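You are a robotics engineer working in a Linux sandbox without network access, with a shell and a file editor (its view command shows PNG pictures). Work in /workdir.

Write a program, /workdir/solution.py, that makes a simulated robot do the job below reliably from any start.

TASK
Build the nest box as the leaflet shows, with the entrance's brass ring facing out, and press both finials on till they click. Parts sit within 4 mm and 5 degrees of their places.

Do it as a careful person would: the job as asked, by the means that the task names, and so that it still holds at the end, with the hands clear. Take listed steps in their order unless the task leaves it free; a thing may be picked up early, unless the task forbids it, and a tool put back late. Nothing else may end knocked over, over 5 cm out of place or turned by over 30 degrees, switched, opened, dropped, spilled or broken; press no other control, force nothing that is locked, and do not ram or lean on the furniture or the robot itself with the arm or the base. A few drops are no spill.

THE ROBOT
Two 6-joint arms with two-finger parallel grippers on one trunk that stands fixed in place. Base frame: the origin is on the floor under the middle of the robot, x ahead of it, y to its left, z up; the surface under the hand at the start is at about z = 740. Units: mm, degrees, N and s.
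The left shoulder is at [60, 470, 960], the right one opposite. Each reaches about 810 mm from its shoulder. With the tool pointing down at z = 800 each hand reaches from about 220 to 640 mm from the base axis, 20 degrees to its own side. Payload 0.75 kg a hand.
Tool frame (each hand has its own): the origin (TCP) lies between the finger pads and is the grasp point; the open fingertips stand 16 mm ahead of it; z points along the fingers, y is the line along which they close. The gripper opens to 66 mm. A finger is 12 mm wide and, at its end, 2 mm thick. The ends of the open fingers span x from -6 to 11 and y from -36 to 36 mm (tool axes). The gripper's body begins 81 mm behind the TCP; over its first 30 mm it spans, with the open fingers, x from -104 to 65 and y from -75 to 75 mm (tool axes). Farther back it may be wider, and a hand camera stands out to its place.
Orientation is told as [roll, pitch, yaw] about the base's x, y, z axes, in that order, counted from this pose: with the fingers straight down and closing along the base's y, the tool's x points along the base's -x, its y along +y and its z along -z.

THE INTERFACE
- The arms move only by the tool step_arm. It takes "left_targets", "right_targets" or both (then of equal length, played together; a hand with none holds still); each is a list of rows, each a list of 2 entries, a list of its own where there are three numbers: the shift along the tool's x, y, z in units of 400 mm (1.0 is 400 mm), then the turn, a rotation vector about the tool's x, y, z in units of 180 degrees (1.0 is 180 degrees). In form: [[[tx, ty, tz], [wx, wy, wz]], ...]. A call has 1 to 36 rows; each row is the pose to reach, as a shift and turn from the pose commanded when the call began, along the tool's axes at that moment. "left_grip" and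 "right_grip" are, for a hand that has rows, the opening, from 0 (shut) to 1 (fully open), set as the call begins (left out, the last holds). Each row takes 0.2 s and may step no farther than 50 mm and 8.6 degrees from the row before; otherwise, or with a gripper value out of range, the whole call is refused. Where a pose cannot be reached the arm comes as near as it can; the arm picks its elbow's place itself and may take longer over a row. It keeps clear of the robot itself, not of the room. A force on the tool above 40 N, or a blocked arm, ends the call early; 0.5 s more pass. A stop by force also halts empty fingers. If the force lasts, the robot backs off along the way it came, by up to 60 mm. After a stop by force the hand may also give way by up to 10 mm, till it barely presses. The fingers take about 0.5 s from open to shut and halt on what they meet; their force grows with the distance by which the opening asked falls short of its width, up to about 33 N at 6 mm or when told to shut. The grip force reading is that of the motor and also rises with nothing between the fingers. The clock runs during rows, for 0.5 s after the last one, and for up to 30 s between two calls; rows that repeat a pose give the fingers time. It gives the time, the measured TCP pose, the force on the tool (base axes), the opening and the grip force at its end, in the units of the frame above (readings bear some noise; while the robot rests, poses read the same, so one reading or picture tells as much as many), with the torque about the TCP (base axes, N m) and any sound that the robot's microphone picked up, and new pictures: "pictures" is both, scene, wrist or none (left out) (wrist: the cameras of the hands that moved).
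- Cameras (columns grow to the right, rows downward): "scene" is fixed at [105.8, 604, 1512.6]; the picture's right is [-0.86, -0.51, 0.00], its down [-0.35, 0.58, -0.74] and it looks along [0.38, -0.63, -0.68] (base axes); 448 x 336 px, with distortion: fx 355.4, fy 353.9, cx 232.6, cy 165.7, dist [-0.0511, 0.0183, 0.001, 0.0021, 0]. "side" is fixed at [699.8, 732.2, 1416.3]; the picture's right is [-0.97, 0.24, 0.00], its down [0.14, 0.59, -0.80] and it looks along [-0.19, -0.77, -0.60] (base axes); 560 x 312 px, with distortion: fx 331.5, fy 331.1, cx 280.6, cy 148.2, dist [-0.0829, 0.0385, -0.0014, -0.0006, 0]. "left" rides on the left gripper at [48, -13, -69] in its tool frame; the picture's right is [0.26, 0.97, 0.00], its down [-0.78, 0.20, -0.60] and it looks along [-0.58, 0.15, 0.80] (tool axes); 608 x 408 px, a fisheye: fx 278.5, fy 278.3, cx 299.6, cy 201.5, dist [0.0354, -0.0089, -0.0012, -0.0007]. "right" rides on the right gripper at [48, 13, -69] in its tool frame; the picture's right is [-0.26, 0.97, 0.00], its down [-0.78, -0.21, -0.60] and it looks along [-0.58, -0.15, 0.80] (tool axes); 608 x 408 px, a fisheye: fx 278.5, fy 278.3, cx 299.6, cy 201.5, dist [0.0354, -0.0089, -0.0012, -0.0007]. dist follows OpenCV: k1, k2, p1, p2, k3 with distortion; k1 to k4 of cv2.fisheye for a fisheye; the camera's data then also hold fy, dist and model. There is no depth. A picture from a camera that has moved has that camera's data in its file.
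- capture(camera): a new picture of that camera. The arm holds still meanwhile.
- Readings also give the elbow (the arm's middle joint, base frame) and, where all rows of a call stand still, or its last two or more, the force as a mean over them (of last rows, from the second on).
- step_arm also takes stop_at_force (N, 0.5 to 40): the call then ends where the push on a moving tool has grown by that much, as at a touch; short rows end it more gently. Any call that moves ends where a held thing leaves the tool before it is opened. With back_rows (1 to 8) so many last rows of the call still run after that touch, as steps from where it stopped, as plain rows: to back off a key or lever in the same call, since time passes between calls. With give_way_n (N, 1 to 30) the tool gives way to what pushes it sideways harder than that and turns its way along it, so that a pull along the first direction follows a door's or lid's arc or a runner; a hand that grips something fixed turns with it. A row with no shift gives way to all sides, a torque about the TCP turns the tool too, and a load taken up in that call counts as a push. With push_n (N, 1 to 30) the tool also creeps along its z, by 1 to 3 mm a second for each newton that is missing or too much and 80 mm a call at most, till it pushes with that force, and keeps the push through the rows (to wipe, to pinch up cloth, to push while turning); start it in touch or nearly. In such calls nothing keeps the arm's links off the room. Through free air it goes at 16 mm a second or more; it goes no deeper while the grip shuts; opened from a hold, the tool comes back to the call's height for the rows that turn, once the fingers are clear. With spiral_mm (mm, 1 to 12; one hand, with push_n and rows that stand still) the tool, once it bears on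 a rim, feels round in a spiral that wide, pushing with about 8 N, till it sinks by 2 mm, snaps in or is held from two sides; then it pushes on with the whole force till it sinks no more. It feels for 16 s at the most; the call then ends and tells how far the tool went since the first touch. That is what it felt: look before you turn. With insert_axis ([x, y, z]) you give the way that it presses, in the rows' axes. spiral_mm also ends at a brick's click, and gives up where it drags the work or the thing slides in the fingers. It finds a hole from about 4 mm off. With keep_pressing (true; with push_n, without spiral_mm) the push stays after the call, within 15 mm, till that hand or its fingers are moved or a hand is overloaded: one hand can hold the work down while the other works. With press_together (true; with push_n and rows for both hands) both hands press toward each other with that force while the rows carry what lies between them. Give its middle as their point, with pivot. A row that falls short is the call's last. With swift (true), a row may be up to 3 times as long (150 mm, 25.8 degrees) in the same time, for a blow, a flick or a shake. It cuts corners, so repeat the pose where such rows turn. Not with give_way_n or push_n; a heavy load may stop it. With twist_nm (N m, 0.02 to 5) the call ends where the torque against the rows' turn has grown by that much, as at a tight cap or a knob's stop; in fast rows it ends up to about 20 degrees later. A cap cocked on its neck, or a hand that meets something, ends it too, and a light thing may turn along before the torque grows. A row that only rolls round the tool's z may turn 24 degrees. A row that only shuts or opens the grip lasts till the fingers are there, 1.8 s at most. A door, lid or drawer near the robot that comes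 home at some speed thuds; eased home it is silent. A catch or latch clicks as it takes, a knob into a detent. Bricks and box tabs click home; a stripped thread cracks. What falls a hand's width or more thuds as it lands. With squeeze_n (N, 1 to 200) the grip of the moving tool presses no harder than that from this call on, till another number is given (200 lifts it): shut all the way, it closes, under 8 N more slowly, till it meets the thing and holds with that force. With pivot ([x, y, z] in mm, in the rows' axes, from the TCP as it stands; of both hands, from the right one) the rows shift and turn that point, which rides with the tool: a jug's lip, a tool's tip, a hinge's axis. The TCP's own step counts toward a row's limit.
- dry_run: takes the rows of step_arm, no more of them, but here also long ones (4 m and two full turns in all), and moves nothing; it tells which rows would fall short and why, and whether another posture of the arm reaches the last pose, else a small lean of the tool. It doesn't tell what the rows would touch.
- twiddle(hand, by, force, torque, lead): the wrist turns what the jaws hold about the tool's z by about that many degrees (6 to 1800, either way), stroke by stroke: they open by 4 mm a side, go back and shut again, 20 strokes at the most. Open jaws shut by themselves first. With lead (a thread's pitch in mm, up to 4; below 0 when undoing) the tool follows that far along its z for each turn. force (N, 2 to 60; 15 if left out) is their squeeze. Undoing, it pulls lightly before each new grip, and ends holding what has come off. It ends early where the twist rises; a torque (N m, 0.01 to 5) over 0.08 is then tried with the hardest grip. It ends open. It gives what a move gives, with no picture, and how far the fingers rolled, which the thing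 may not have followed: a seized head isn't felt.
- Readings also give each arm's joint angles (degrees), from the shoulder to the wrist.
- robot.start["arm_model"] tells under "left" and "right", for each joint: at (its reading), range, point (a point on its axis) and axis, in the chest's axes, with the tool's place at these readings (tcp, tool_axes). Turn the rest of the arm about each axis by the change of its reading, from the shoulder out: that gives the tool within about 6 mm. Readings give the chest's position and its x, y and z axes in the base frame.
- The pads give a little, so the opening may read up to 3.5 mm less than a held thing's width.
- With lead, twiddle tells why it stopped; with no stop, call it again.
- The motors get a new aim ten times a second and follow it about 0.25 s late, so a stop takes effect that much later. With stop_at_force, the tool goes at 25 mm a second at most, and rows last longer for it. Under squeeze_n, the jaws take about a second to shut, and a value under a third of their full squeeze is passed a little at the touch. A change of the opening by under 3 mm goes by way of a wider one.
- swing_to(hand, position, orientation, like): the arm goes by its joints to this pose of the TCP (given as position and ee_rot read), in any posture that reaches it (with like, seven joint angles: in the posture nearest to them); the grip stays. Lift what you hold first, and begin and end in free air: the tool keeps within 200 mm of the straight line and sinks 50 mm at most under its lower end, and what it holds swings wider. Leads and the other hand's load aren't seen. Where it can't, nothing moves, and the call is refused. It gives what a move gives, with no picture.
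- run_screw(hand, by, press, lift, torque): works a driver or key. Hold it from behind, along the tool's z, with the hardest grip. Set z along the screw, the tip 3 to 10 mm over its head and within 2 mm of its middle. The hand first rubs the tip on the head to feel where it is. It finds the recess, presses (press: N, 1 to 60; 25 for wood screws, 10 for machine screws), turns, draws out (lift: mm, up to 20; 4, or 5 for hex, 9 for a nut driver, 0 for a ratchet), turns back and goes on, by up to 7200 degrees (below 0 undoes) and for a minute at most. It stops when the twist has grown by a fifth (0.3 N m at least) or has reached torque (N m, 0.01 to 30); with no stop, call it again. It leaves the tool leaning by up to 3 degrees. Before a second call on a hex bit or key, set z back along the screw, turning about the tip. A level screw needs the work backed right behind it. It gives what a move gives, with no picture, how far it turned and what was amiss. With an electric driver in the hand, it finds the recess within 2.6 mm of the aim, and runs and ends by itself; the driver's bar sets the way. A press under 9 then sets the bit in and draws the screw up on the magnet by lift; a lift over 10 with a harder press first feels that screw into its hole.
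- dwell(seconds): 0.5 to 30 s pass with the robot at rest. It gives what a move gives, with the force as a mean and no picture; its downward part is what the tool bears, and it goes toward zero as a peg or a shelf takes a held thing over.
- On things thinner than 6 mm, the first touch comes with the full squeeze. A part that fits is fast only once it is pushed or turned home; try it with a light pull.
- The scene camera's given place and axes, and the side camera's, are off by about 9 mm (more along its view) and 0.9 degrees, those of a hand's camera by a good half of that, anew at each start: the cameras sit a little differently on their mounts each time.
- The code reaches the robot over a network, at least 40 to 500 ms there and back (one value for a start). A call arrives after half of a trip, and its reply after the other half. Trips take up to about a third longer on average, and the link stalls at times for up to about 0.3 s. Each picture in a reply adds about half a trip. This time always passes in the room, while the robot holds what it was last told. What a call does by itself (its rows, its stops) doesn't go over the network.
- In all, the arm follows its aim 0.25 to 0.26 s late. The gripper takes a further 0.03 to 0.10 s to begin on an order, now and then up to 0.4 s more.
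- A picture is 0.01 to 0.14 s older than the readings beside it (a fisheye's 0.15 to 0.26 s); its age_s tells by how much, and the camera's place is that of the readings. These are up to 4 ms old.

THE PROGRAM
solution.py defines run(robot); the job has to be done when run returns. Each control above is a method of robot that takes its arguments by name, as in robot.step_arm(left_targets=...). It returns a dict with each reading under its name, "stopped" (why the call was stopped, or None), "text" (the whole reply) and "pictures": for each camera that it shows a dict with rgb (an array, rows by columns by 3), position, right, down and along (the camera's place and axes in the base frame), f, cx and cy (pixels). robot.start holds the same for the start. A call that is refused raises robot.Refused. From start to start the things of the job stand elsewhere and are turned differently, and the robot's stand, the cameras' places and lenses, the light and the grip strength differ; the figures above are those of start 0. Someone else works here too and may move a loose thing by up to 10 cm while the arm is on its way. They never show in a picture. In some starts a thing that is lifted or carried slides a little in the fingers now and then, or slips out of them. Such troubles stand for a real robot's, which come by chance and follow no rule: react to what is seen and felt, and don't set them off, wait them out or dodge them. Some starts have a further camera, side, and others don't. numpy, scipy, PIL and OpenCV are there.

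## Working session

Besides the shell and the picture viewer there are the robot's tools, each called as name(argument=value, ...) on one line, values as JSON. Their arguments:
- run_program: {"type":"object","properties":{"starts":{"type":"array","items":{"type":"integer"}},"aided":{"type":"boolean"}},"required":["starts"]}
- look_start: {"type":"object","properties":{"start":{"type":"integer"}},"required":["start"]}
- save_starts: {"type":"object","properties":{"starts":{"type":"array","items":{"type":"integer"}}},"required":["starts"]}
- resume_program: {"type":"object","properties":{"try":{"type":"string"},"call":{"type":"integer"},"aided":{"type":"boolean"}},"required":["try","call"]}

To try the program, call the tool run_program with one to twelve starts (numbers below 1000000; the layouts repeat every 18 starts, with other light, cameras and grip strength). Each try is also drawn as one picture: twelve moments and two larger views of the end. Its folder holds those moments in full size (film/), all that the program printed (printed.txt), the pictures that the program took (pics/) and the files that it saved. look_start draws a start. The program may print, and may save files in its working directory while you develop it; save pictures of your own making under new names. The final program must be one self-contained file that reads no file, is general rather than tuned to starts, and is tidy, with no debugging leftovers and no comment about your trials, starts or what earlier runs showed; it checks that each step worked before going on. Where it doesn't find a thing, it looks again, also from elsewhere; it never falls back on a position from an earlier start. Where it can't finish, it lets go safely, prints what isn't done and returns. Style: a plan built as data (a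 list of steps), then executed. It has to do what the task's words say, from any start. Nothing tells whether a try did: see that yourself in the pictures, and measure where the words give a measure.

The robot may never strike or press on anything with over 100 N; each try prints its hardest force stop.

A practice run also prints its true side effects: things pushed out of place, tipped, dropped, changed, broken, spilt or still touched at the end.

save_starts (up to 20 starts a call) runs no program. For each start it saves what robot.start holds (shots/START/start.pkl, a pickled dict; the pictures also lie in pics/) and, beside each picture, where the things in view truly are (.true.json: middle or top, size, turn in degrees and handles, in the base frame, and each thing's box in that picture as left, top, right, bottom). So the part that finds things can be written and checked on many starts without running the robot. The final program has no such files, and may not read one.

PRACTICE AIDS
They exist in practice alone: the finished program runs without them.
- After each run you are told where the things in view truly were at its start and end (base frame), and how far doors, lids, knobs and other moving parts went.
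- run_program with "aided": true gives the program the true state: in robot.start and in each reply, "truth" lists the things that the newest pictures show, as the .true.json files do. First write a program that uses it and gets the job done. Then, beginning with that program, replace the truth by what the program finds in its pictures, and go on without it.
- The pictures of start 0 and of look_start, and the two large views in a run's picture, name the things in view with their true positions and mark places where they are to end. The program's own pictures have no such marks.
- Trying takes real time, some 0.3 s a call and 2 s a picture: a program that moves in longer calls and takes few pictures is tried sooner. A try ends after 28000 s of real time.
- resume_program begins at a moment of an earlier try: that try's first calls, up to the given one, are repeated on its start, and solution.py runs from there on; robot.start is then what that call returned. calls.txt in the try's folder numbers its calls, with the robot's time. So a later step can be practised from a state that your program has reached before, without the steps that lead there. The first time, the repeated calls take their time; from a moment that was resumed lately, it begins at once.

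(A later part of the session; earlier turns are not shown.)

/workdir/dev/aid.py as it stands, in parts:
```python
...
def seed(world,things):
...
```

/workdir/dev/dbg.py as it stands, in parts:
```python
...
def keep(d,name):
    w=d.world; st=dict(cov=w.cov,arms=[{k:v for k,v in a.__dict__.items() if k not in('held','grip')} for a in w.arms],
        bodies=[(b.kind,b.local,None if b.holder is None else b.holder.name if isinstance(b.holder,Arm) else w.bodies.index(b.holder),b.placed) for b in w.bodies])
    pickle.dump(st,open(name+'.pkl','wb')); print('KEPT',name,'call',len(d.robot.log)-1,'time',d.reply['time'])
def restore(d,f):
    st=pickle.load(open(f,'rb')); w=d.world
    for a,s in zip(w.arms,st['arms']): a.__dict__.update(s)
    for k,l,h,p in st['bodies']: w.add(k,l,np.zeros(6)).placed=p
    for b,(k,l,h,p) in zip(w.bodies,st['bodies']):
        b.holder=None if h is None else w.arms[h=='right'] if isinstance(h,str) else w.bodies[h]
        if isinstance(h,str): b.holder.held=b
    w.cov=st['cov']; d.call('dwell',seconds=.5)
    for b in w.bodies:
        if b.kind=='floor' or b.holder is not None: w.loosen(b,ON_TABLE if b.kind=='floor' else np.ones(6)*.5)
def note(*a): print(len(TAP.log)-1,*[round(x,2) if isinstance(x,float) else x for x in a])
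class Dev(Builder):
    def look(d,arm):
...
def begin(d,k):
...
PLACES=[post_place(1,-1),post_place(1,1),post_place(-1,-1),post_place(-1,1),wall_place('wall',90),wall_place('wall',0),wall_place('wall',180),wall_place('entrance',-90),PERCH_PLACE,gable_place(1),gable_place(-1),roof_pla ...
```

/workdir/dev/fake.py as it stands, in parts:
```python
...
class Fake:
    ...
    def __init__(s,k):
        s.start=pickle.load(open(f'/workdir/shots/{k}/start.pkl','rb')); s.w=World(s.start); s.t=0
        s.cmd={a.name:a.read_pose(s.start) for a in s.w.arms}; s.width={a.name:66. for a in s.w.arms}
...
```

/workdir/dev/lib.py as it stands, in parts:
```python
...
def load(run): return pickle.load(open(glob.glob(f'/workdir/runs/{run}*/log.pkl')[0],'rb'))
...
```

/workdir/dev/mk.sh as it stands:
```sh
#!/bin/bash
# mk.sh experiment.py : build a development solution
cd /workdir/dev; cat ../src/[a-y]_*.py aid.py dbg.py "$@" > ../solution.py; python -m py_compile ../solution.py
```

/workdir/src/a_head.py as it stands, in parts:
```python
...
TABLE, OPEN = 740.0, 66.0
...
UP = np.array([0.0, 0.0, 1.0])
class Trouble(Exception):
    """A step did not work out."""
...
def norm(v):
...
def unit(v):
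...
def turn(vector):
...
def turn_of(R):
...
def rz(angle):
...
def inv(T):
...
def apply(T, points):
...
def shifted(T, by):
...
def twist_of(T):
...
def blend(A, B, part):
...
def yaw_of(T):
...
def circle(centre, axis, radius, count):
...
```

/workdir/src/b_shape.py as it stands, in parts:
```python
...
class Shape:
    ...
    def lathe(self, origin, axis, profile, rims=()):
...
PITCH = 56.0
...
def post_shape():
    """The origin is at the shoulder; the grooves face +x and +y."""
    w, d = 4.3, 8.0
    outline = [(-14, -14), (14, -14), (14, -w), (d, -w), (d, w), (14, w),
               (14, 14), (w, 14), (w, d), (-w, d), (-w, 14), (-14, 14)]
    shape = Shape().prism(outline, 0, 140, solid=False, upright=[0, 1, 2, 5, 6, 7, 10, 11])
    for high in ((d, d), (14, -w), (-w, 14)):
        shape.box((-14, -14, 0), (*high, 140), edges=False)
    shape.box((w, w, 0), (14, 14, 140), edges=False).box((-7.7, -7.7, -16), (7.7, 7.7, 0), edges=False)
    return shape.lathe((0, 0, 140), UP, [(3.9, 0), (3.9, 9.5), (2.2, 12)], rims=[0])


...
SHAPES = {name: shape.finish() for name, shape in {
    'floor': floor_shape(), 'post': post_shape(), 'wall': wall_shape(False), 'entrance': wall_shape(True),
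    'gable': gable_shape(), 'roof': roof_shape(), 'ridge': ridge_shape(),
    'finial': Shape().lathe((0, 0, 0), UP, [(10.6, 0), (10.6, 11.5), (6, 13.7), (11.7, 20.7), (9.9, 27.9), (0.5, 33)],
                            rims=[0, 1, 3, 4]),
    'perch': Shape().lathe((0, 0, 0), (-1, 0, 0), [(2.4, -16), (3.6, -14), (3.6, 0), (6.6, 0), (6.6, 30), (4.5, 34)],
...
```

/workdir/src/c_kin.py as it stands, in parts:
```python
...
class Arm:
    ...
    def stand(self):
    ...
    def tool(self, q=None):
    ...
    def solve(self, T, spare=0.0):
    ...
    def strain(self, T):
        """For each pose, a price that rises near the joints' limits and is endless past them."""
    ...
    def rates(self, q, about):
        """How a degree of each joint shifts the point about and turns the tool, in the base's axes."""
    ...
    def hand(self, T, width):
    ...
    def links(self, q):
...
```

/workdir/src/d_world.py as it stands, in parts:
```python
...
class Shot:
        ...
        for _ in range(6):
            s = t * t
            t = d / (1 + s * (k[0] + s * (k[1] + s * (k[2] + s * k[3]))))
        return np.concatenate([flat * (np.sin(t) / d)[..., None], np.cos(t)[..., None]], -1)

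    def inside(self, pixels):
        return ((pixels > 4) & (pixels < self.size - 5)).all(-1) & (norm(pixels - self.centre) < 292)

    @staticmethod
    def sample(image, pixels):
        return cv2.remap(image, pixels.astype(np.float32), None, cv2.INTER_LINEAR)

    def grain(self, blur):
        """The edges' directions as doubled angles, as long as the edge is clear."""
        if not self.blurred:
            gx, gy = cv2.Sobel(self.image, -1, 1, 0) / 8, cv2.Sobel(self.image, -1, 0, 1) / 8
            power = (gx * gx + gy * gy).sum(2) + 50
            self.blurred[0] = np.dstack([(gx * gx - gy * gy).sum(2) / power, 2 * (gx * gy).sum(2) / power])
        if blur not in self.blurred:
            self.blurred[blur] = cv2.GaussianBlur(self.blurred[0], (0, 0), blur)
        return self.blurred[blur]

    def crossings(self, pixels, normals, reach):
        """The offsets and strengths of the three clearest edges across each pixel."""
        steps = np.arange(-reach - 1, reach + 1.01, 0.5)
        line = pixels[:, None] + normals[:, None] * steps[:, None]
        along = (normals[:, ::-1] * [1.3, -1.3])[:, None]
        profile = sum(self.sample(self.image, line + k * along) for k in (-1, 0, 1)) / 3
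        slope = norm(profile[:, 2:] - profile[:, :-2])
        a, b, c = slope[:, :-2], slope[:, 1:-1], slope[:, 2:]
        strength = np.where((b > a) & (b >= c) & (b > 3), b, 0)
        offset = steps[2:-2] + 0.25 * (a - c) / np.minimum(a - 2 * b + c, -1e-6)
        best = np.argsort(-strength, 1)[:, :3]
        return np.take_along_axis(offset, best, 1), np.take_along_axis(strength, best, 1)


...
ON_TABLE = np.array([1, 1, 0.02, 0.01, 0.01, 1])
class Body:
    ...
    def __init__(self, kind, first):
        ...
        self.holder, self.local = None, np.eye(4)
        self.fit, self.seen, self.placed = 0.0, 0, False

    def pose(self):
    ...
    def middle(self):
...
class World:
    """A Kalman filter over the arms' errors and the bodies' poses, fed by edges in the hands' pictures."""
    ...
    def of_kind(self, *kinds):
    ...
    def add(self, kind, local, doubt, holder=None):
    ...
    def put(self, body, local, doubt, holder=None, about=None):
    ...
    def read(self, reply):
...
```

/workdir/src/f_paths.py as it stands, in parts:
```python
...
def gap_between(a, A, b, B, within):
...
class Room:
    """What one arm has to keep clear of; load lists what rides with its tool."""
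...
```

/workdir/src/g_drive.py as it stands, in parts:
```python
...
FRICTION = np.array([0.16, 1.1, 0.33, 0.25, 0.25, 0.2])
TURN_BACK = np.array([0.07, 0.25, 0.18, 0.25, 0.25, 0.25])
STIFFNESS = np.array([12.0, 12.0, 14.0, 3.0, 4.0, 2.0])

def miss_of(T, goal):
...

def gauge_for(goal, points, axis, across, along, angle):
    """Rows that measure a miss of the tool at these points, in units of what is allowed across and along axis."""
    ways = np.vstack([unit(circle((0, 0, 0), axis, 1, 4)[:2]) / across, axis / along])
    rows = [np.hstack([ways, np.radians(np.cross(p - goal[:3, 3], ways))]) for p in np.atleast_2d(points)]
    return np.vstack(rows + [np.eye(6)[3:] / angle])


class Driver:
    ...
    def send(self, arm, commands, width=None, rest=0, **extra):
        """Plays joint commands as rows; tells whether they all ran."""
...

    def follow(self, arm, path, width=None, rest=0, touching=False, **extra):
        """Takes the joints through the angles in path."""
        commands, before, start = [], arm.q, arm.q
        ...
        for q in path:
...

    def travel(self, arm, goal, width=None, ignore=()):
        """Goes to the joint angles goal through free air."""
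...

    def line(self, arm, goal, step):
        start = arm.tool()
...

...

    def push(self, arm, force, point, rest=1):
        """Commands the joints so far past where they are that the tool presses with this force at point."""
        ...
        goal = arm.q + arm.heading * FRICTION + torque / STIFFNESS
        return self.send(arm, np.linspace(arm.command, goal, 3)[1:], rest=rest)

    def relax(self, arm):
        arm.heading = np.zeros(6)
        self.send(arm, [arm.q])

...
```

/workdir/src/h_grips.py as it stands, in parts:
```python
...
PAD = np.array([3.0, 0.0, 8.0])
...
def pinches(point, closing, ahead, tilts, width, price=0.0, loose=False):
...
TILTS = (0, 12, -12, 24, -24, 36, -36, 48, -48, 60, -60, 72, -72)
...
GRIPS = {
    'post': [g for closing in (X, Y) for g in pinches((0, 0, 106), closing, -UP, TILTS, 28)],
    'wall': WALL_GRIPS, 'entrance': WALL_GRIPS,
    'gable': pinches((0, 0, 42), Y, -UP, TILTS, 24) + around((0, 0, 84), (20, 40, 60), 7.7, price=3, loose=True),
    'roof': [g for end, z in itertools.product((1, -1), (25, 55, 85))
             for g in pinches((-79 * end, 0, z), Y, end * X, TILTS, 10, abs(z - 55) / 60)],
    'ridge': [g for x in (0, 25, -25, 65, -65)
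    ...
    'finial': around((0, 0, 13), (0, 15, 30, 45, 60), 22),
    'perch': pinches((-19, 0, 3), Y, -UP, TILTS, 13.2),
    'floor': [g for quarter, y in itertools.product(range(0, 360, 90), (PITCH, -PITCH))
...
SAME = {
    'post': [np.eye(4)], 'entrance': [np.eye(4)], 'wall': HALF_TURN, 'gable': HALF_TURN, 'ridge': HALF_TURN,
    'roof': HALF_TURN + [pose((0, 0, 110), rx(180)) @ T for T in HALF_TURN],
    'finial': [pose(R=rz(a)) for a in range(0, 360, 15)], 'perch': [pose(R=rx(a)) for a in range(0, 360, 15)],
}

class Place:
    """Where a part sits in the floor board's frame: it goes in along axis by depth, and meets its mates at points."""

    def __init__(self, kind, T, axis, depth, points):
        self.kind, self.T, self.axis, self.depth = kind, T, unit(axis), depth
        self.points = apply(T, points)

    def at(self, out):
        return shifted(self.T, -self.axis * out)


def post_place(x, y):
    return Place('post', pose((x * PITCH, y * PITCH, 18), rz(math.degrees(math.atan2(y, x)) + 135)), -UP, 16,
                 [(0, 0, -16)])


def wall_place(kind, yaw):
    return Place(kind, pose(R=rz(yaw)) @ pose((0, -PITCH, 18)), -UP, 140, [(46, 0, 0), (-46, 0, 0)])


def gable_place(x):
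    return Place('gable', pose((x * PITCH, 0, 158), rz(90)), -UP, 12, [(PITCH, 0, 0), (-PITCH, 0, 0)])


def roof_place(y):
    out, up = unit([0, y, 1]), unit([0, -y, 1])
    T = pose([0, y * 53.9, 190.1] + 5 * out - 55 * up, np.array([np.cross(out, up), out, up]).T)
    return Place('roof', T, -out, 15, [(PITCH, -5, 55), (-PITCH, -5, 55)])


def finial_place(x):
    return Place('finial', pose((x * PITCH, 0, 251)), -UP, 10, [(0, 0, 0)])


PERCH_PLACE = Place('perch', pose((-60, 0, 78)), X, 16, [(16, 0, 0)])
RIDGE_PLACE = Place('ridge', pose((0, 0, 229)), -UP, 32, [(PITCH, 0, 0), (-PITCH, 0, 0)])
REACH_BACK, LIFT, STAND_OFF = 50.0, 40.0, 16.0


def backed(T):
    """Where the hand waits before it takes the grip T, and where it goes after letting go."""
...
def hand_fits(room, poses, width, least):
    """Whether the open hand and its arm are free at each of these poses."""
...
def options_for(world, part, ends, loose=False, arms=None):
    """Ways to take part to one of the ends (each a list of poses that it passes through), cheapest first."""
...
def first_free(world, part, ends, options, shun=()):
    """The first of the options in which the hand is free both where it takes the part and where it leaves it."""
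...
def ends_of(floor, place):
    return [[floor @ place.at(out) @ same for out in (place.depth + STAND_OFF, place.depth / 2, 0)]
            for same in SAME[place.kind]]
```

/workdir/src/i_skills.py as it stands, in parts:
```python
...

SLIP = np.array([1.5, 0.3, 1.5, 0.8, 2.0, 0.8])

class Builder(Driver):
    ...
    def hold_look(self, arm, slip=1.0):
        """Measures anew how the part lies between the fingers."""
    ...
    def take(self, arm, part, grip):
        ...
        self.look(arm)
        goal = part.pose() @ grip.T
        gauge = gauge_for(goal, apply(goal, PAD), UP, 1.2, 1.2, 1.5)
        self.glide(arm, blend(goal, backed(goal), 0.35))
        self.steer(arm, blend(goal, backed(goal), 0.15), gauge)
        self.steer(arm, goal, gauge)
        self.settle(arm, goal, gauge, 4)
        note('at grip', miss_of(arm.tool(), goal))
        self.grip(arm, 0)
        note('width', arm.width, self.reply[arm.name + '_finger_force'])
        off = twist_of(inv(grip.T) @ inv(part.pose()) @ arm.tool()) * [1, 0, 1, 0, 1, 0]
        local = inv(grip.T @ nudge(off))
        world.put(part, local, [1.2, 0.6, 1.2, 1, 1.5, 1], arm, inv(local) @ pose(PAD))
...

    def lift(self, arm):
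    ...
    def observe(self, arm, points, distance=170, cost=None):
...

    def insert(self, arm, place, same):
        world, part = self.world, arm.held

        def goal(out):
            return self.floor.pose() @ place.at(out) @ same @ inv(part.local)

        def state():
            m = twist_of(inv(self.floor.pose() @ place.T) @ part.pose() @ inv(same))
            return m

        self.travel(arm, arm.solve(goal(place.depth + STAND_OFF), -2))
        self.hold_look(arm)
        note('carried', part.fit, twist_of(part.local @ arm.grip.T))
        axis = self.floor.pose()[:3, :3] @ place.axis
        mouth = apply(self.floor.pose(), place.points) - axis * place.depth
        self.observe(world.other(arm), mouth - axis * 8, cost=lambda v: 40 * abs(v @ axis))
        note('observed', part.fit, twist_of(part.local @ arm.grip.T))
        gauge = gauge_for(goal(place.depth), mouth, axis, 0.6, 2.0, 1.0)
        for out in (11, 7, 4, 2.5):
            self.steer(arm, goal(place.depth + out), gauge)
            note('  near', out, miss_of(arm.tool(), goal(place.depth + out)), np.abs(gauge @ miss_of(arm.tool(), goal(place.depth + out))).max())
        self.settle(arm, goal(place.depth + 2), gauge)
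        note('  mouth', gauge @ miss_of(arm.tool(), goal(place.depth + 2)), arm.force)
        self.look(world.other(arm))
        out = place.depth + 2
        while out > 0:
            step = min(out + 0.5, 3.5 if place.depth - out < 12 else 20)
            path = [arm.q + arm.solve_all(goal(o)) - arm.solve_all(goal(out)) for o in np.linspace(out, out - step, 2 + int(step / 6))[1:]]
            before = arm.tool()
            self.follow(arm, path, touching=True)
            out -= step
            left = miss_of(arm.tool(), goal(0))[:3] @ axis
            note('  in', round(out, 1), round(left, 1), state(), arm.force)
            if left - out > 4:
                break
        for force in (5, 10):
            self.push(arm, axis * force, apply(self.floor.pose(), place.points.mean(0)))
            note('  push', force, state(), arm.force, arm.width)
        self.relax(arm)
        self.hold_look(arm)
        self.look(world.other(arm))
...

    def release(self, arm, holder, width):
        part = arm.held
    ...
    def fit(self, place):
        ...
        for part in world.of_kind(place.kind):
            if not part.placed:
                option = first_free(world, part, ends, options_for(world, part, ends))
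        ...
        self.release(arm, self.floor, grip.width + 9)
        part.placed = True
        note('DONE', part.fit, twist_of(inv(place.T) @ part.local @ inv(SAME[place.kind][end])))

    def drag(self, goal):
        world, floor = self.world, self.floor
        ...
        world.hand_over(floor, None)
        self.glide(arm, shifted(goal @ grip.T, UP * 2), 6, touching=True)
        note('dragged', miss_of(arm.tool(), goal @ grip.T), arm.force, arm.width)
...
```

View /workdir/v/m.png

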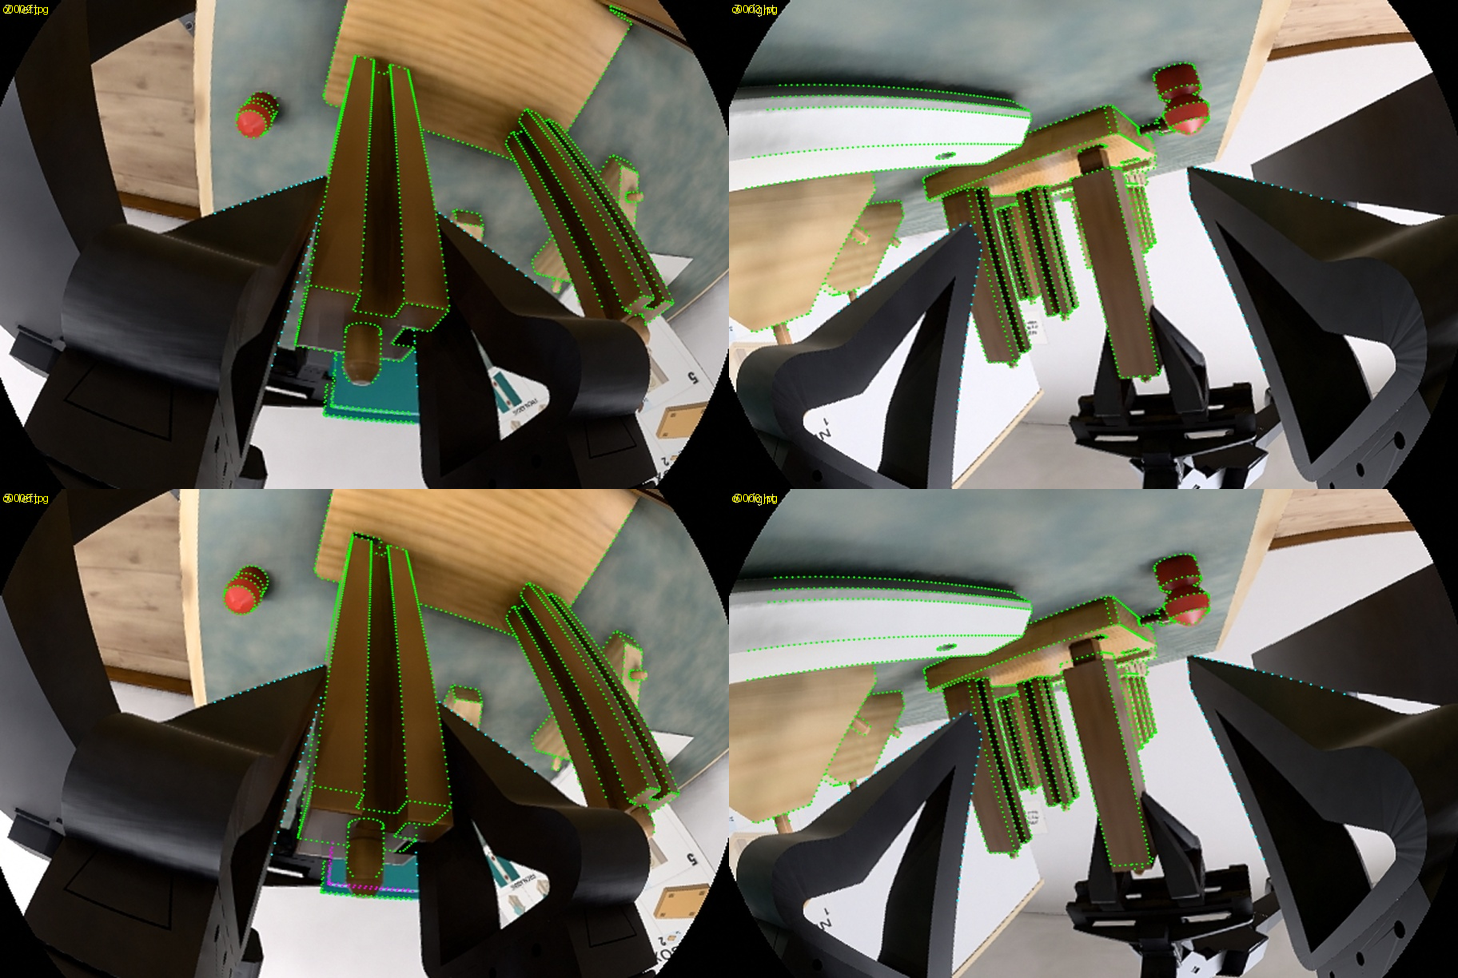

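```bash
cd /workdir/src; python - <<'E'
s=open('g_drive.py').read()
a=s.index("    def follow("); b=s.index("    def travel(")
s=s[:a]+'''    def follow(self, arm, path, width=None, rest=0, trust=0.8):
        """Takes the joints through the angles in path, and learns by the share trust from where they end."""
        commands, mark = [], arm.command - arm.heading * FRICTION
        for q in path:
            going = np.abs(q - mark) > 0.15
            arm.heading = np.where(going, np.sign(q - mark), arm.heading)
            mark = np.where(going, q, mark)
            commands.append(q + arm.heading * FRICTION)
        if not self.send(arm, commands, width, rest):
            return False
        arm.command = arm.command + trust * (arm.q + arm.heading * FRICTION - arm.command)
        return True

'''+s[b:]
a=s.index("    def line("); b=s.index("    def push(")
s=s[:a]+'''    @staticmethod
    def line(arm, start, goal, step):
        count = 1 + int(max(norm(goal[:3, 3] - start[:3, 3]), 3 * norm(turn_of(inv(start) @ goal))) / step - 0.01)
        path = [arm.solve(blend(start, goal, i / count), -4) for i in range(1, count + 1)]
        if any(q is None for q in path):
            raise Trouble('the %s arm cannot reach' % arm.name)
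        return path

    def glide(self, arm, goal, step=12.0, start=None, **how):
        """Takes the tool straight to the pose goal."""
        return self.follow(arm, self.line(arm, arm.tool() if start is None else start, goal, step), **how)

    def run_up(self, arm, goal, axis, trust):
        """Backs off and comes to goal along axis in even steps, so that each joint stops alike every time."""
        q, far = self.line(arm, shifted(goal, -2 * RUN * axis), goal, RUN)[::-1][:2]
        way, pushing = q - far, arm.rates(q, goal[:3, 3])[:3].T @ axis + [0.1, 0, 0, 0, 0, 0]
        idle = np.abs(way) < LEAST_RUN
        aside = idle * LEAST_RUN * np.sign(np.where(np.abs(way) > 0.5 * LEAST_RUN, way, pushing))
        path = [q - way * ~idle * left - aside * max(0, 2 * left - 1) for left in (1, 1, 0.75, 0.5, 0.25, 0)]
        self.follow(arm, path, trust=trust)

'''+s[b:]
s=s.replace("TURN_BACK = np.array([0.07, 0.25, 0.18, 0.25, 0.25, 0.25])\n","RUN, LEAST_RUN = 16.0, np.array([0.35, 0.6, 0.5, 0.0, 0.5, 0.0])\n")
s=s.replace("    def push(self, arm, force, point, rest=1):","    def push(self, arm, force, point):").replace("rest=rest)\n\n    def relax","rest=1)\n\n    def relax")
s=s.replace('''def gauge_for(goal, points, axis, across, along, angle):
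    """Rows that measure a miss of the tool at these points, in units of what is allowed across and along axis."""
    ways = np.vstack([unit(circle((0, 0, 0), axis, 1, 4)[:2]) / across, axis / along])
    rows = [np.hstack([ways, np.radians(np.cross(p - goal[:3, 3], ways))]) for p in np.atleast_2d(points)]
    return np.vstack(rows + [np.eye(6)[3:] / angle])
''','''def stray(T, goal, points, axis):
    """How far the points, which ride with the tool, lie from where they would be at goal: across axis and along it."""
    off = apply(T @ inv(goal), points).reshape(-1, 3) - points
    return norm(off - np.outer(off @ axis, axis)).max(), (off @ axis).mean()
''')
open('g_drive.py','w').write(s)

s=open('b_shape.py').read()
s=s.replace("    return shape.lathe((0, 0, 140), UP,","    for x, y in itertools.product((-7.7, 7.7), repeat=2):\n        shape.path([(x, y, 0), (x, y, -14)], False)\n    return shape.lathe((0, 0, 140), UP,")
open('b_shape.py','w').write(s)

s=open('d_world.py').read()
s=s.replace("self.fit, self.seen, self.placed = 0.0, 0, False","self.fit, self.seen, self.home = 0.0, 0, None")
open('d_world.py','w').write(s)

s=open('h_grips.py').read()
a=s.index("class Place:"); b=s.index("REACH_BACK, LIFT")
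s=s[:a]+'''class Place:
    """Where a part sits in the floor board's frame. It goes in along axis by depth; its points meet parts of the
    kind onto."""

    def __init__(self, kind, T, axis, depth, points, onto):
        self.kind, self.T, self.axis, self.depth, self.onto = kind, T, unit(axis), depth, onto
        self.mouth = apply(T, points) - self.axis * depth

    def at(self, out):
        return shifted(self.T, -self.axis * out)

    def frame(self, world):
        """The floor board's pose, bent to suit where the mating parts truly stand."""
        floor = world.of_kind('floor')[0]
        mates = [body for body in world.of_kind(self.onto) if body.home is not None]
        if not mates:
            return floor.pose()
        mates = [min(mates, key=lambda body: norm(apply(body.home, body.shape.middle) - p)) for p in self.mouth]
        found = np.array([apply(mate.local @ inv(mate.home), p) for mate, p in zip(mates, self.mouth)])
        R = turn(np.degrees(np.cross(unit(self.mouth[-1] - self.mouth[0]), unit(found[-1] - found[0]))))
        return floor.pose() @ pose(found.mean(0), R) @ pose(-self.mouth.mean(0))


def post_place(x, y):
    return Place('post', pose((x * PITCH, y * PITCH, 18), rz(math.degrees(math.atan2(y, x)) + 135)), -UP, 16,
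                 [(0, 0, -16)], None)


def wall_place(kind, yaw):
    return Place(kind, pose(R=rz(yaw)) @ pose((0, -PITCH, 18)), -UP, 140, [(46, 0, 0), (-46, 0, 0)], 'post')


def gable_place(x):
    return Place('gable', pose((x * PITCH, 0, 158), rz(90)), -UP, 12, [(PITCH, 0, 0), (-PITCH, 0, 0)], 'post')


def roof_place(y):
    out, up = unit([0, y, 1]), unit([0, -y, 1])
    T = pose([0, y * 53.9, 190.1] + 5 * out - 55 * up, np.array([np.cross(out, up), out, up]).T)
    return Place('roof', T, -out, 15, [(PITCH, -5, 55), (-PITCH, -5, 55)], 'gable')


def finial_place(x):
    return Place('finial', pose((x * PITCH, 0, 251)), -UP, 10, [(0, 0, 0)], 'gable')


PERCH_PLACE = Place('perch', pose((-60, 0, 78)), X, 16, [(16, 0, 0)], 'entrance')
RIDGE_PLACE = Place('ridge', pose((0, 0, 229)), -UP, 32, [(PITCH, 0, 0), (-PITCH, 0, 0)], 'gable')
'''+s[b:]
s=s.replace("REACH_BACK, LIFT, STAND_OFF = 50.0, 40.0, 16.0","REACH_BACK, LIFT, HOVER = 50.0, 40.0, 3.0")
s=s.replace("place.depth + STAND_OFF","place.depth + HOVER + RUN")
s=s.replace("""             for g in pinches((-79 * end, 0, z), Y, end * X, TILTS, 10, abs(z - 55) / 60)],""","""             for g in pinches((-79 * end, 0, z), Y, end * X, TILTS, 10, 3 + abs(z - 55) / 60)]
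    + [g for end, inset in itertools.product((1, -1), (2, 12))
       for g in pinches((0, 0, 55 + end * (55 - inset)), Y, -end * UP, TILTS, 10, 1 - inset / 12)],""")
open('h_grips.py','w').write(s)

s=open('i_skills.py').read()
a=s.index("        goal = part.pose() @ grip.T\n"); b=s.index("        self.grip(arm, 0)")
s=s[:a]+'''        goal = part.pose() @ grip.T
        axis = unit(goal[:3, 3] - backed(goal)[:3, 3])
        self.glide(arm, shifted(goal, -axis * RUN))
        self.glide(arm, goal, 4, trust=0.6)
        for _ in range(3):
            across, along = stray(arm.tool(), goal, apply(goal, PAD), axis)
            note('at grip', across, along)
            if across < 1.5 and abs(along) < 1.5:
                break
            self.run_up(arm, goal, axis, 0.6)
'''+s[b:]
a=s.index("    def insert("); b=s.index("    def release(")
s=s[:a]+'''    def insert(self, arm, place, same):
        world, part, other = self.world, arm.held, self.world.other(arm)

        def goal(out):
            return place.frame(world) @ place.at(out) @ same @ inv(part.local)

        def off():
            return stray(arm.tool(), goal(place.depth), apply(place.frame(world), place.mouth), axis)

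        def state():
            return twist_of(inv(place.frame(world) @ place.T) @ part.pose() @ inv(same))

        axis = self.floor.pose()[:3, :3] @ place.axis
        mouth = apply(self.floor.pose(), place.mouth)
        self.travel(arm, arm.solve(goal(place.depth + HOVER + RUN), -2))
        self.hold_look(arm)
        note('carried', part.fit, twist_of(part.local @ arm.grip.T))
        self.observe(other, mouth - axis * 8, cost=lambda v: 40 * abs(v @ axis))
        note('observed', part.fit, twist_of(part.local @ arm.grip.T), twist_of(inv(self.floor.pose()) @ place.frame(world)))
        for attempt in range(3):
            self.run_up(arm, goal(place.depth + HOVER + 4), axis, 0.9)
            for k in range(10):
                self.run_up(arm, goal(place.depth + HOVER), axis, 0.6)
                note('  hover', *off())
                if off()[0] < 0.7 + 0.04 * k:
                    self.look(other)
                    note('   seen', *off())
                    if off()[0] < 0.7 + 0.04 * k:
                        break
            home, out = goal(0), place.depth + HOVER
            while out > 0:
                step = min(out + 1, 6 if place.depth - out < 9 else 30)
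                self.glide(arm, shifted(home, -axis * (out - step)), 3 if step < 7 else 6, shifted(home, -axis * out), trust=0)
                out -= step
                left = miss_of(arm.tool(), home)[:3] @ axis
                note('  in', round(out, 1), round(left, 1), state(), arm.force)
                if left - out > 5:
                    break
            if left < place.depth - 5:
                for force in FORCES.get(place.kind, (8,)):
                    self.push(arm, axis * force, mouth.mean(0))
                    note('  push', force, state(), arm.force, arm.width)
            self.relax(arm)
            self.hold_look(arm, 2.5)
            self.look(other)
            note('  seated', part.fit, state(), twist_of(part.local @ arm.grip.T))
            if off()[1] > place.depth - 2:
                return True
            self.glide(arm, shifted(arm.tool(), -axis * (off()[1] + HOVER + RUN)), 6)
            self.hold_look(arm)
        return False

'''+s[b:]
s=s.replace("if not part.placed:","if part.home is None:").replace("part.placed = True","part.home = place.T @ SAME[place.kind][end]")
s=s.replace("6, touching=True)","6, trust=0)")
s=s.replace("SLIP = np","FORCES = {'finial': (8, 14, 20, 28), 'perch': (3, 6)}\nSLIP = np")
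s=s.replace("    def drag(self, goal):",'''    def set_down(self, part, goal):
        world = self.world
        ends = [[shifted(goal, UP * LIFT), goal]]
        price, arm, grip, _ = first_free(world, part, ends, options_for(world, part, ends, True))
        note('MOVE', part.kind, arm.name, price, grip.T[:3, 3])
        self.take(arm, part, grip)
        self.lift(arm)
        self.travel(arm, arm.solve(ends[0][0] @ inv(part.local), -2))
        self.hold_look(arm)
        self.glide(arm, shifted(goal, UP * 8) @ inv(part.local), 8)
        self.glide(arm, shifted(goal, -UP) @ inv(part.local), 3, trust=0)
        note('down', miss_of(part.pose(), goal))
        self.release(arm, None, grip.open)
        note('MOVED', part.fit, miss_of(part.pose(), goal))

    def drag(self, goal):''')
open('i_skills.py','w').write(s)
s=open('../dev/dbg.py').read()
s=s.replace("b.placed)","b.home)").replace(".placed=p",".home=p")
open('../dev/dbg.py','w').write(s)
E
cd ../dev; cat > e4.py <<'E'
def experiment(d):
    begin(d,15); p=d.world.of_kind('perch')[0]
    d.set_down(p,pose((290,-120,746.6),rz(20)))
    d.drag(pose((385,50,740)))
    keep(d,'k0')
    for i,p in enumerate(PLACES):
        d.fit(p); keep(d,f'k{i+1}')
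E
./mk.sh e4.py; time python fake.py 15 2>&1 | grep -E "FIT|DRAG|MOVE|Trouble|Error|real|line" | head -40
```

```text
11 MOVE perch right 3.57 [-16.   0.  11.]
25 MOVED 0.0 [0. 0. 1. 0. 0. 0.]
25 DRAG left [-53.  72.  26.]
36 FIT post 0.9 left [377. 215. 828.] z [-0.   0.4 -0.9] [  6.    0.  112.1]
61 FIT post 0.0 left [443. 215. 828.] z [ 0.  0. -1.] [  0.  -3. 114.]
86 FIT post 0.3 left [508. 215. 828.] z [ 0.2  0.  -1. ] [  1.3   0.  114.4]
112 FIT post 0.4 left [572. 215. 828.] z [ 0.2  0.  -1. ] [  0.    1.3 114.4]
138 FIT wall 1.6 left [460.  455.  817.5] z [-0.4  0.  -0.9] [  6.    0.  125.1]
167 FIT wall 6.8 left [460.  405.  817.5] z [-0.4  0.  -0.9] [  6.    0.  125.1]
198 FIT wall 0.2 left [460.  355.  817.5] z [-0.2  0.  -1. ] [  4.6   0.  126.2]
229 FIT entrance 0.3 left [460.  305.  817.5] z [ 0.2  0.  -1. ] [  1.3   0.  127.4]
real 32 cpu 32
  File "/workdir/dev/fake.py", line 29, in <module>
  File "solution.py", line 1413, in run
  File "solution.py", line 1432, in experiment
  File "solution.py", line 1294, in fit
    raise Trouble('no grip for the ' + place.kind)
Trouble: no grip for the perch
real	0m34.333s
user	0m30.712s
sys	0m1.110s
```

```bash
cd /workdir/dev; cat > t4.py <<'E'
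from lib import *
st=pickle.load(open('/workdir/shots/15/start.pkl','rb'))
exec(open('dbg.py').read().split('PLACES=')[1].join(['PLACES=','']))
def built(fx,fy,yaw,n,k=15):
    w=World(st); seed(w,[t for t in pickle.load(open('truths.pkl','rb'))[k] if any(x in t['name'] for x in('post','wall','roof'))])
    for b in w.of_kind('post','wall','entrance'): b.local=shifted(b.local,[0,0,3000])
    f=w.add('floor',pose((fx,fy,740),rz(yaw)),np.zeros(6))
    for p in PLACES[:n]: w.add(p.kind,p.T,np.zeros(6),f).home=p.T
    return w,f
if __name__=='__main__':
  for fx,fy,yaw in ((385,50,0),(385,50,30),(385,50,-30),(420,50,0),(450,50,0),(385,50,-90),(385,50,90)):
    w,f=built(fx,fy,yaw,8); p=PERCH_PLACE; ends=np.array(ends_of(f.pose(),p))
    for a in w.arms:
        room=Room(w,a,with_other=False); ok=[]
        for gi,g in enumerate(GRIPS['perch']):
            for e in range(len(ends)):
                P=[T@g.T for T in ends[e][::-1]]; P.append(backed(P[0])); s=a.strain(np.array(P)).max()
                if np.isfinite(s) and hand_fits(room,P,21,.8): ok.append((round(s,1),TILTS[gi//2],gi%2,e*15))
        print(fx,fy,yaw,a.name,len(ok),[tuple(map(float,o)) for o in sorted(ok)[:4]],sorted({o[1] for o in ok}))
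E
python t4.py
```

```text
385 50 0 left 4 [(0.2, -12.0, 1.0, 0.0), (0.3, -24.0, 0.0, 0.0), (0.3, -24.0, 1.0, 0.0), (0.5, -36.0, 0.0, 0.0)] [-36, -24, -12]
385 50 0 right 4 [(0.3, -24.0, 0.0, 0.0), (0.3, -24.0, 1.0, 0.0), (0.4, -36.0, 0.0, 0.0), (0.6, -12.0, 1.0, 0.0)] [-36, -24, -12]
385 50 30 left 4 [(0.1, -12.0, 1.0, 0.0), (0.3, -24.0, 0.0, 0.0), (0.3, -24.0, 1.0, 0.0), (0.4, -36.0, 0.0, 0.0)] [-36, -24, -12]
385 50 30 right 10 [(0.1, -12.0, 1.0, 0.0), (0.4, -24.0, 0.0, 0.0), (0.5, -24.0, 1.0, 0.0), (1.4, -24.0, 0.0, 75.0)] [-36, -24, -12]
385 50 -30 left 8 [(0.3, -12.0, 1.0, 0.0), (1.3, -24.0, 0.0, 285.0), (1.5, -36.0, 0.0, 285.0), (1.6, -36.0, 0.0, 300.0)] [-36, -24, -12]
385 50 -30 right 0 [] []
420 50 0 left 7 [(0.1, -12.0, 1.0, 0.0), (0.3, -24.0, 0.0, 0.0), (0.3, -24.0, 1.0, 0.0), (0.5, -36.0, 0.0, 0.0)] [-36, -24, -12]
420 50 0 right 7 [(0.4, -36.0, 0.0, 0.0), (0.4, -24.0, 1.0, 0.0), (0.5, -36.0, 0.0, 15.0), (0.5, -24.0, 0.0, 0.0)] [-36, -24, -12]
450 50 0 left 18 [(0.1, -12.0, 1.0, 0.0), (0.3, -24.0, 0.0, 0.0), (0.3, -24.0, 1.0, 0.0), (0.5, -36.0, 0.0, 0.0)] [-60, -48, -36, -24, -12]
450 50 0 right 14 [(0.5, -36.0, 0.0, 0.0), (0.5, -36.0, 0.0, 15.0), (0.6, -48.0, 0.0, 0.0), (0.7, -48.0, 0.0, 15.0)] [-60, -48, -36, -24, -12]
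385 50 -90 left 44 [(0.1, -12.0, 1.0, 0.0), (0.5, -24.0, 0.0, 0.0), (0.5, -24.0, 1.0, 0.0), (0.6, -36.0, 0.0, 315.0)] [-72, -60, -48, -36, -24, -12]
385 50 -90 right 0 [] []
385 50 90 left 0 [] []
385 50 90 right 44 [(0.1, -12.0, 1.0, 0.0), (0.3, -24.0, 0.0, 0.0), (0.3, -24.0, 1.0, 0.0), (0.5, -36.0, 0.0, 15.0)] [-72, -60, -48, -36, -24, -12]
```

```bash
cd /workdir/dev; sed -i "s/pinches((-19, 0, 3), Y/pinches((-19, 0, 4), Y/" ../src/h_grips.py; python - <<'E'
s=open('../src/i_skills.py').read()
s=s.replace("        note('MOVED', part.fit, miss_of(part.pose(), goal))","        note('MOVED', part.fit, miss_of(part.pose(), goal))\n        world.put(part, pose((*part.local[:2, 3], goal[2, 3]), rz(yaw_of(part.local))), ON_TABLE)")
open('../src/i_skills.py','w').write(s)
E
./mk.sh e4.py; time python fake.py 15 2>&1 | grep -E "FIT|DRAG|MOVE|Trouble|Error|real|line" | tail -n +11
```

```text
229 FIT entrance 0.3 left [460.  305.  817.5] z [ 0.2  0.  -1. ] [  1.3   0.  127.4]
real 31 cpu 30
  File "/workdir/dev/fake.py", line 29, in <module>
  File "solution.py", line 1414, in run
  File "solution.py", line 1433, in experiment
  File "solution.py", line 1294, in fit
    raise Trouble('no grip for the ' + place.kind)
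Trouble: no grip for the perch
real	0m32.748s
user	0m29.541s
sys	0m1.080s
```

```bash
cd /workdir/dev; cat > t5.py <<'E'
from lib import *
exec(open('dbg.py').read().replace('def run','def _run'))
def state(f,k=15):
    w=World(pickle.load(open(f'/workdir/shots/{k}/start.pkl','rb'))); st=pickle.load(open(f,'rb'))
    for a,s in zip(w.arms,st['arms']): a.__dict__.update(s)
    for k,l,h,p in st['bodies']: w.add(k,l,np.zeros(6)).home=p
    for b,(k,l,h,p) in zip(w.bodies,st['bodies']):
        b.holder=None if h is None else w.arms[h=='right'] if isinstance(h,str) else w.bodies[h]
        if isinstance(h,str): b.holder.held=b
    w.cov=st['cov']; return w
def who(room,movers):
    best=(99,None)
    for i,(s,T) in enumerate(movers):
        best=min(best,(round((s.corners@T[2,:3]).min()+T[2,3]-TABLE,1),f'{i}table'))
        for t,P,e in room.things: best=min(best,(round(gap_between(s,T,t,P,30)-e,1),f'{i}'+([k for k in SHAPES if SHAPES[k] is t]+['beam'])[0]))
    return float(best[0]),best[1]
def why(w,place,n=12):
    ends=ends_of(w.of_kind('floor')[0].pose(),place)
    for part in w.of_kind(place.kind):
        if part.home is not None: continue
        op=options_for(w,part,ends); print(part.middle(),len(op)); 
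        for pr,a,g,e in op[:n]:
            room=Room(w,a,[part],with_other=False); T=part.pose()@g.T; E=ends[e][-1]@g.T
            print(round(pr,1),a.name,g.T[:3,3],T[:3,2],E[:3,2],'take',who(room,a.hand(T,g.open)),who(room,a.hand(backed(T),g.open)),'put',who(room,a.hand(E,g.width+8)),who(room,a.hand(backed(E),g.width+8)),who(room,a.links(a.solve(E))))
if __name__=='__main__': why(state(sys.argv[1]),PLACES[int(sys.argv[2])],int(sys.argv[3]))
E
python t5.py /tmp/fk/last.pkl 8 8
```

```text
[ 281.5 -123.1  746.6] 114
0.1 right [-16.   0.  12.] [ 0.  0. -1.] [ 0.   0.3 -1. ] take (3.1, '0table') (20.0, '0beam') put (-10.0, '2post') (-0.2, '1post') (20.0, '0beam')
0.1 right [-22.   0.  12.] [ 0.  0. -1.] [ 0.   0.3 -1. ] take (-0.4, '2beam') (20.0, '0beam') put (-10.0, '0post') (-4.2, '0post') (20.0, '0beam')
0.5 right [-14.4   0.   11.2] [-0.2 -0.1 -1. ] [-0.2  0.3 -0.9] take (2.2, '0table') (20.0, '0beam') put (-12.7, '2post') (-4.1, '1entrance') (20.0, '0beam')
0.6 right [-14.4   0.   11.2] [-0.2 -0.1 -1. ] [-0.2  0.5 -0.8] take (2.2, '0table') (20.0, '0beam') put (-19.5, '2wall') (-8.2, '1post') (20.0, '0beam')
1.0 right [-13.    0.   10.1] [-0.4 -0.1 -0.9] [-0.4  0.5 -0.8] take (1.7, '0table') (13.8, '2post') put (-27.7, '2post') (-12.7, '2post') (20.0, '0beam')
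1.2 right [-14.4   0.   11.2] [-0.2 -0.1 -1. ] [-0.2  0.7 -0.7] take (2.2, '0table') (20.0, '0beam') put (-18.0, '2wall') (-5.4, '1post') (20.0, '0beam')
1.2 right [-13.    0.   10.1] [-0.4 -0.1 -0.9] [-0.4  0.6 -0.6] take (1.7, '0table') (13.8, '2post') put (-24.7, '2post') (-12.9, '2post') (20.0, '0beam')
1.3 right [-14.4   0.   11.2] [-0.2 -0.1 -1. ] [-0.2  0.8 -0.5] take (2.2, '0table') (20.0, '0beam') put (-12.7, '2post') (-7.0, '0post') (20.0, '0beam')
```

```bash
cd /workdir/dev; sed -i "s/(290,-120,746.6),rz(20)/(335,-150,746.6),rz(20)/" e4.py; ./mk.sh e4.py; time python fake.py 15 2>&1 | grep -E "FIT|DRAG|MOVE|Trouble|Error|real|line" | tail -n +11
```

```text
229 FIT entrance 0.3 left [460.  305.  817.5] z [ 0.2  0.  -1. ] [  1.3   0.  127.4]
259 FIT perch 4.2 right [ 326.5 -153.1  746.6] z [ 0.2  0.1 -1. ] [-17.7   0.   12.4]
real 34 cpu 35
  File "/workdir/dev/fake.py", line 29, in <module>
  File "solution.py", line 1414, in run
  File "solution.py", line 1433, in experiment
  File "solution.py", line 1294, in fit
    raise Trouble('no grip for the ' + place.kind)
Trouble: no grip for the gable
real	0m35.975s
user	0m33.798s
sys	0m1.090s
```

```bash
cd /workdir/dev; python t5.py /tmp/fk/last.pkl 9 6;  python t5.py /tmp/fk/last.pkl 10 3; cat > t6.py <<'E'
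from t4 import *
# destination-only feasibility of every place over floor sites
def cheapest(w,f,p,arm):
    ends=np.array(ends_of(f.pose(),p)); room=Room(w,arm,with_other=False); G=[g for g in GRIPS[p.kind] if not g.loose]; tools=np.array([g.T for g in G])
    there=ends[:,:,None]@tools; price=arm.strain(np.concatenate([there,backed(there[:,-1:])],1)).max(1)+[g.price for g in G]
    for i in np.argsort(price.ravel())[:150]:
        e,g=np.unravel_index(i,price.shape)
        if not np.isfinite(price[e,g]): break
        P=[T@G[g].T for T in ends[e][::-1]]
        if hand_fits(room,P+[backed(P[0])],G[g].width+8,.8): return price[e,g]
    return 99
if __name__=='__main__':
  for fx,fy,yaw in ((385,50,0),(385,0,0),(340,0,0),(340,50,0),(385,0,-30),(385,0,30),(420,0,0),(385,-30,0)):
    print(fx,fy,yaw,end=': ')
    for n,p in enumerate(PLACES):
        w,f=built(fx,fy,yaw,n)
        print(p.kind[:2],'/'.join('%.0f'%cheapest(w,f,p,a) for a in w.arms),end=' ')
    print()
E
python t6.py
```

```text
[ 477.  -158.   791.5] 8
2.7 right [ 3.9  0.  49.6] [-0.1  0.7 -0.7] [ 0.   0.7 -0.7] take (-7.1, '2roof') (-14.7, '2roof') put (20.0, '0beam') (20.0, '0beam') (20.0, '0beam')
2.7 right [ 8.   0.  45.1] [-0.1  0.7 -0.7] [ 0.   0.7 -0.7] take (-7.1, '2roof') (-16.6, '2roof') put (20.0, '0beam') (20.0, '0beam') (20.0, '0beam')
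3.3 right [ 7.1  0.  46.7] [-0.1  0.6 -0.8] [ 0.   0.6 -0.8] take (-15.2, '2roof') (-4.2, '2roof') put (20.0, '0beam') (20.0, '0beam') (20.0, '0beam')
3.9 right [ 5.4  0.  48.6] [-0.1  0.9 -0.5] [ 0.   0.9 -0.5] take (-12.8, '2roof') (-12.6, '2roof') put (20.0, '0beam') (20.0, '0beam') (20.0, '0beam')
3.9 right [ 8.4  0.  43.4] [-0.1  0.9 -0.5] [ 0.   0.9 -0.5] take (-18.3, '2roof') (-16.2, '2roof') put (20.0, '0beam') (20.0, '0beam') (20.0, '0beam')
4.0 right [ 2.3  0.  50.2] [-0.1  0.6 -0.8] [ 0.   0.6 -0.8] take (1.0, '2roof') (0.8, '2roof') put (20.0, '0beam') (20.0, '0beam') (20.0, '0beam')
[579.  -58.  791.5] 0
[ 477.  -158.   791.5] 16
0.9 right [ 0.5  0.  50.5] [-0.   0.4 -0.9] [ 0.   0.4 -0.9] take (12.9, '2roof') (19.7, '2roof') put (20.0, '0beam') (20.0, '0beam') (20.0, '0beam')
0.9 right [ 6.   0.  48.1] [-0.   0.4 -0.9] [ 0.   0.4 -0.9] take (-25.8, '2roof') (10.1, '2roof') put (20.0, '0beam') (20.0, '0beam') (20.0, '0beam')
1.7 right [ 2.3  0.  50.2] [-0.1  0.6 -0.8] [ 0.   0.6 -0.8] take (1.0, '2roof') (0.8, '2roof') put (20.0, '0beam') (20.0, '0beam') (20.0, '0beam')
[579.  -58.  791.5] 0
385 50 0: po 1/1 po 0/99 po 0/0 po 0/2 wa 1/4 wa 2/2 wa 0/99 en 0/1 pe 0/1 ga 1/2 ga 0/1 ro 4/1 ro 4/4 ri 1/4 fi 1/1 fi 0/1 
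385 0 0: po 1/0 po 0/3 po 1/0 po 0/1 wa 2/2 wa 11/1 wa 1/11 en 1/1 pe 0/0 ga 1/1 ga 0/0 ro 4/0 ro 4/4 ri 2/2 fi 1/1 fi 1/1 
340 0 0: po 1/0 po 0/2 po 0/0 po 0/0 wa 1/1 wa 6/0 wa 0/6 en 0/0 pe 0/0 ga 1/1 ga 0/0 ro 4/0 ro 4/4 ri 1/1 fi 1/1 fi 0/0 
340 50 0: po 1/0 po 0/99 po 0/0 po 0/1 wa 1/3 wa 1/1 wa 0/99 en 0/1 pe 0/0 ga 0/1 ga 0/1 ro 4/0 ro 4/4 ri 0/3 fi 0/2 fi 0/1 
385 0 -30: po 1/0 po 0/1 po 0/0 po 0/1 wa 99/1 wa 1/3 wa 1/99 en 1/0 pe 0/4 ga 6/0 ga 0/0 ro 4/1 ro 5/99 ri 1/99 fi 2/1 fi 0/1 
385 0 30: po 1/0 po 0/1 po 1/0 po 0/0 wa 1/99 wa 99/1 wa 3/1 en 0/1 pe 4/0 ga 0/6 ga 0/0 ro 99/1 ro 99/4 ri 99/1 fi 1/2 fi 1/0 
420 0 0: po 2/1 po 1/6 po 1/0 po 0/1 wa 4/4 wa 99/1 wa 1/99 en 1/1 pe 0/0 ga 2/2 ga 1/1 ro 4/0 ro 4/4 ri 2/2 fi 2/2 fi 1/1 
385 -30 0: po 2/0 po 1/2 po 1/0 po 0/0 wa 3/1 wa 99/0 wa 1/4 en 1/0 pe 0/0 ga 1/1 ga 1/0 ro 4/1 ro 4/4 ri 3/1 fi 2/1 fi 1/0 
```

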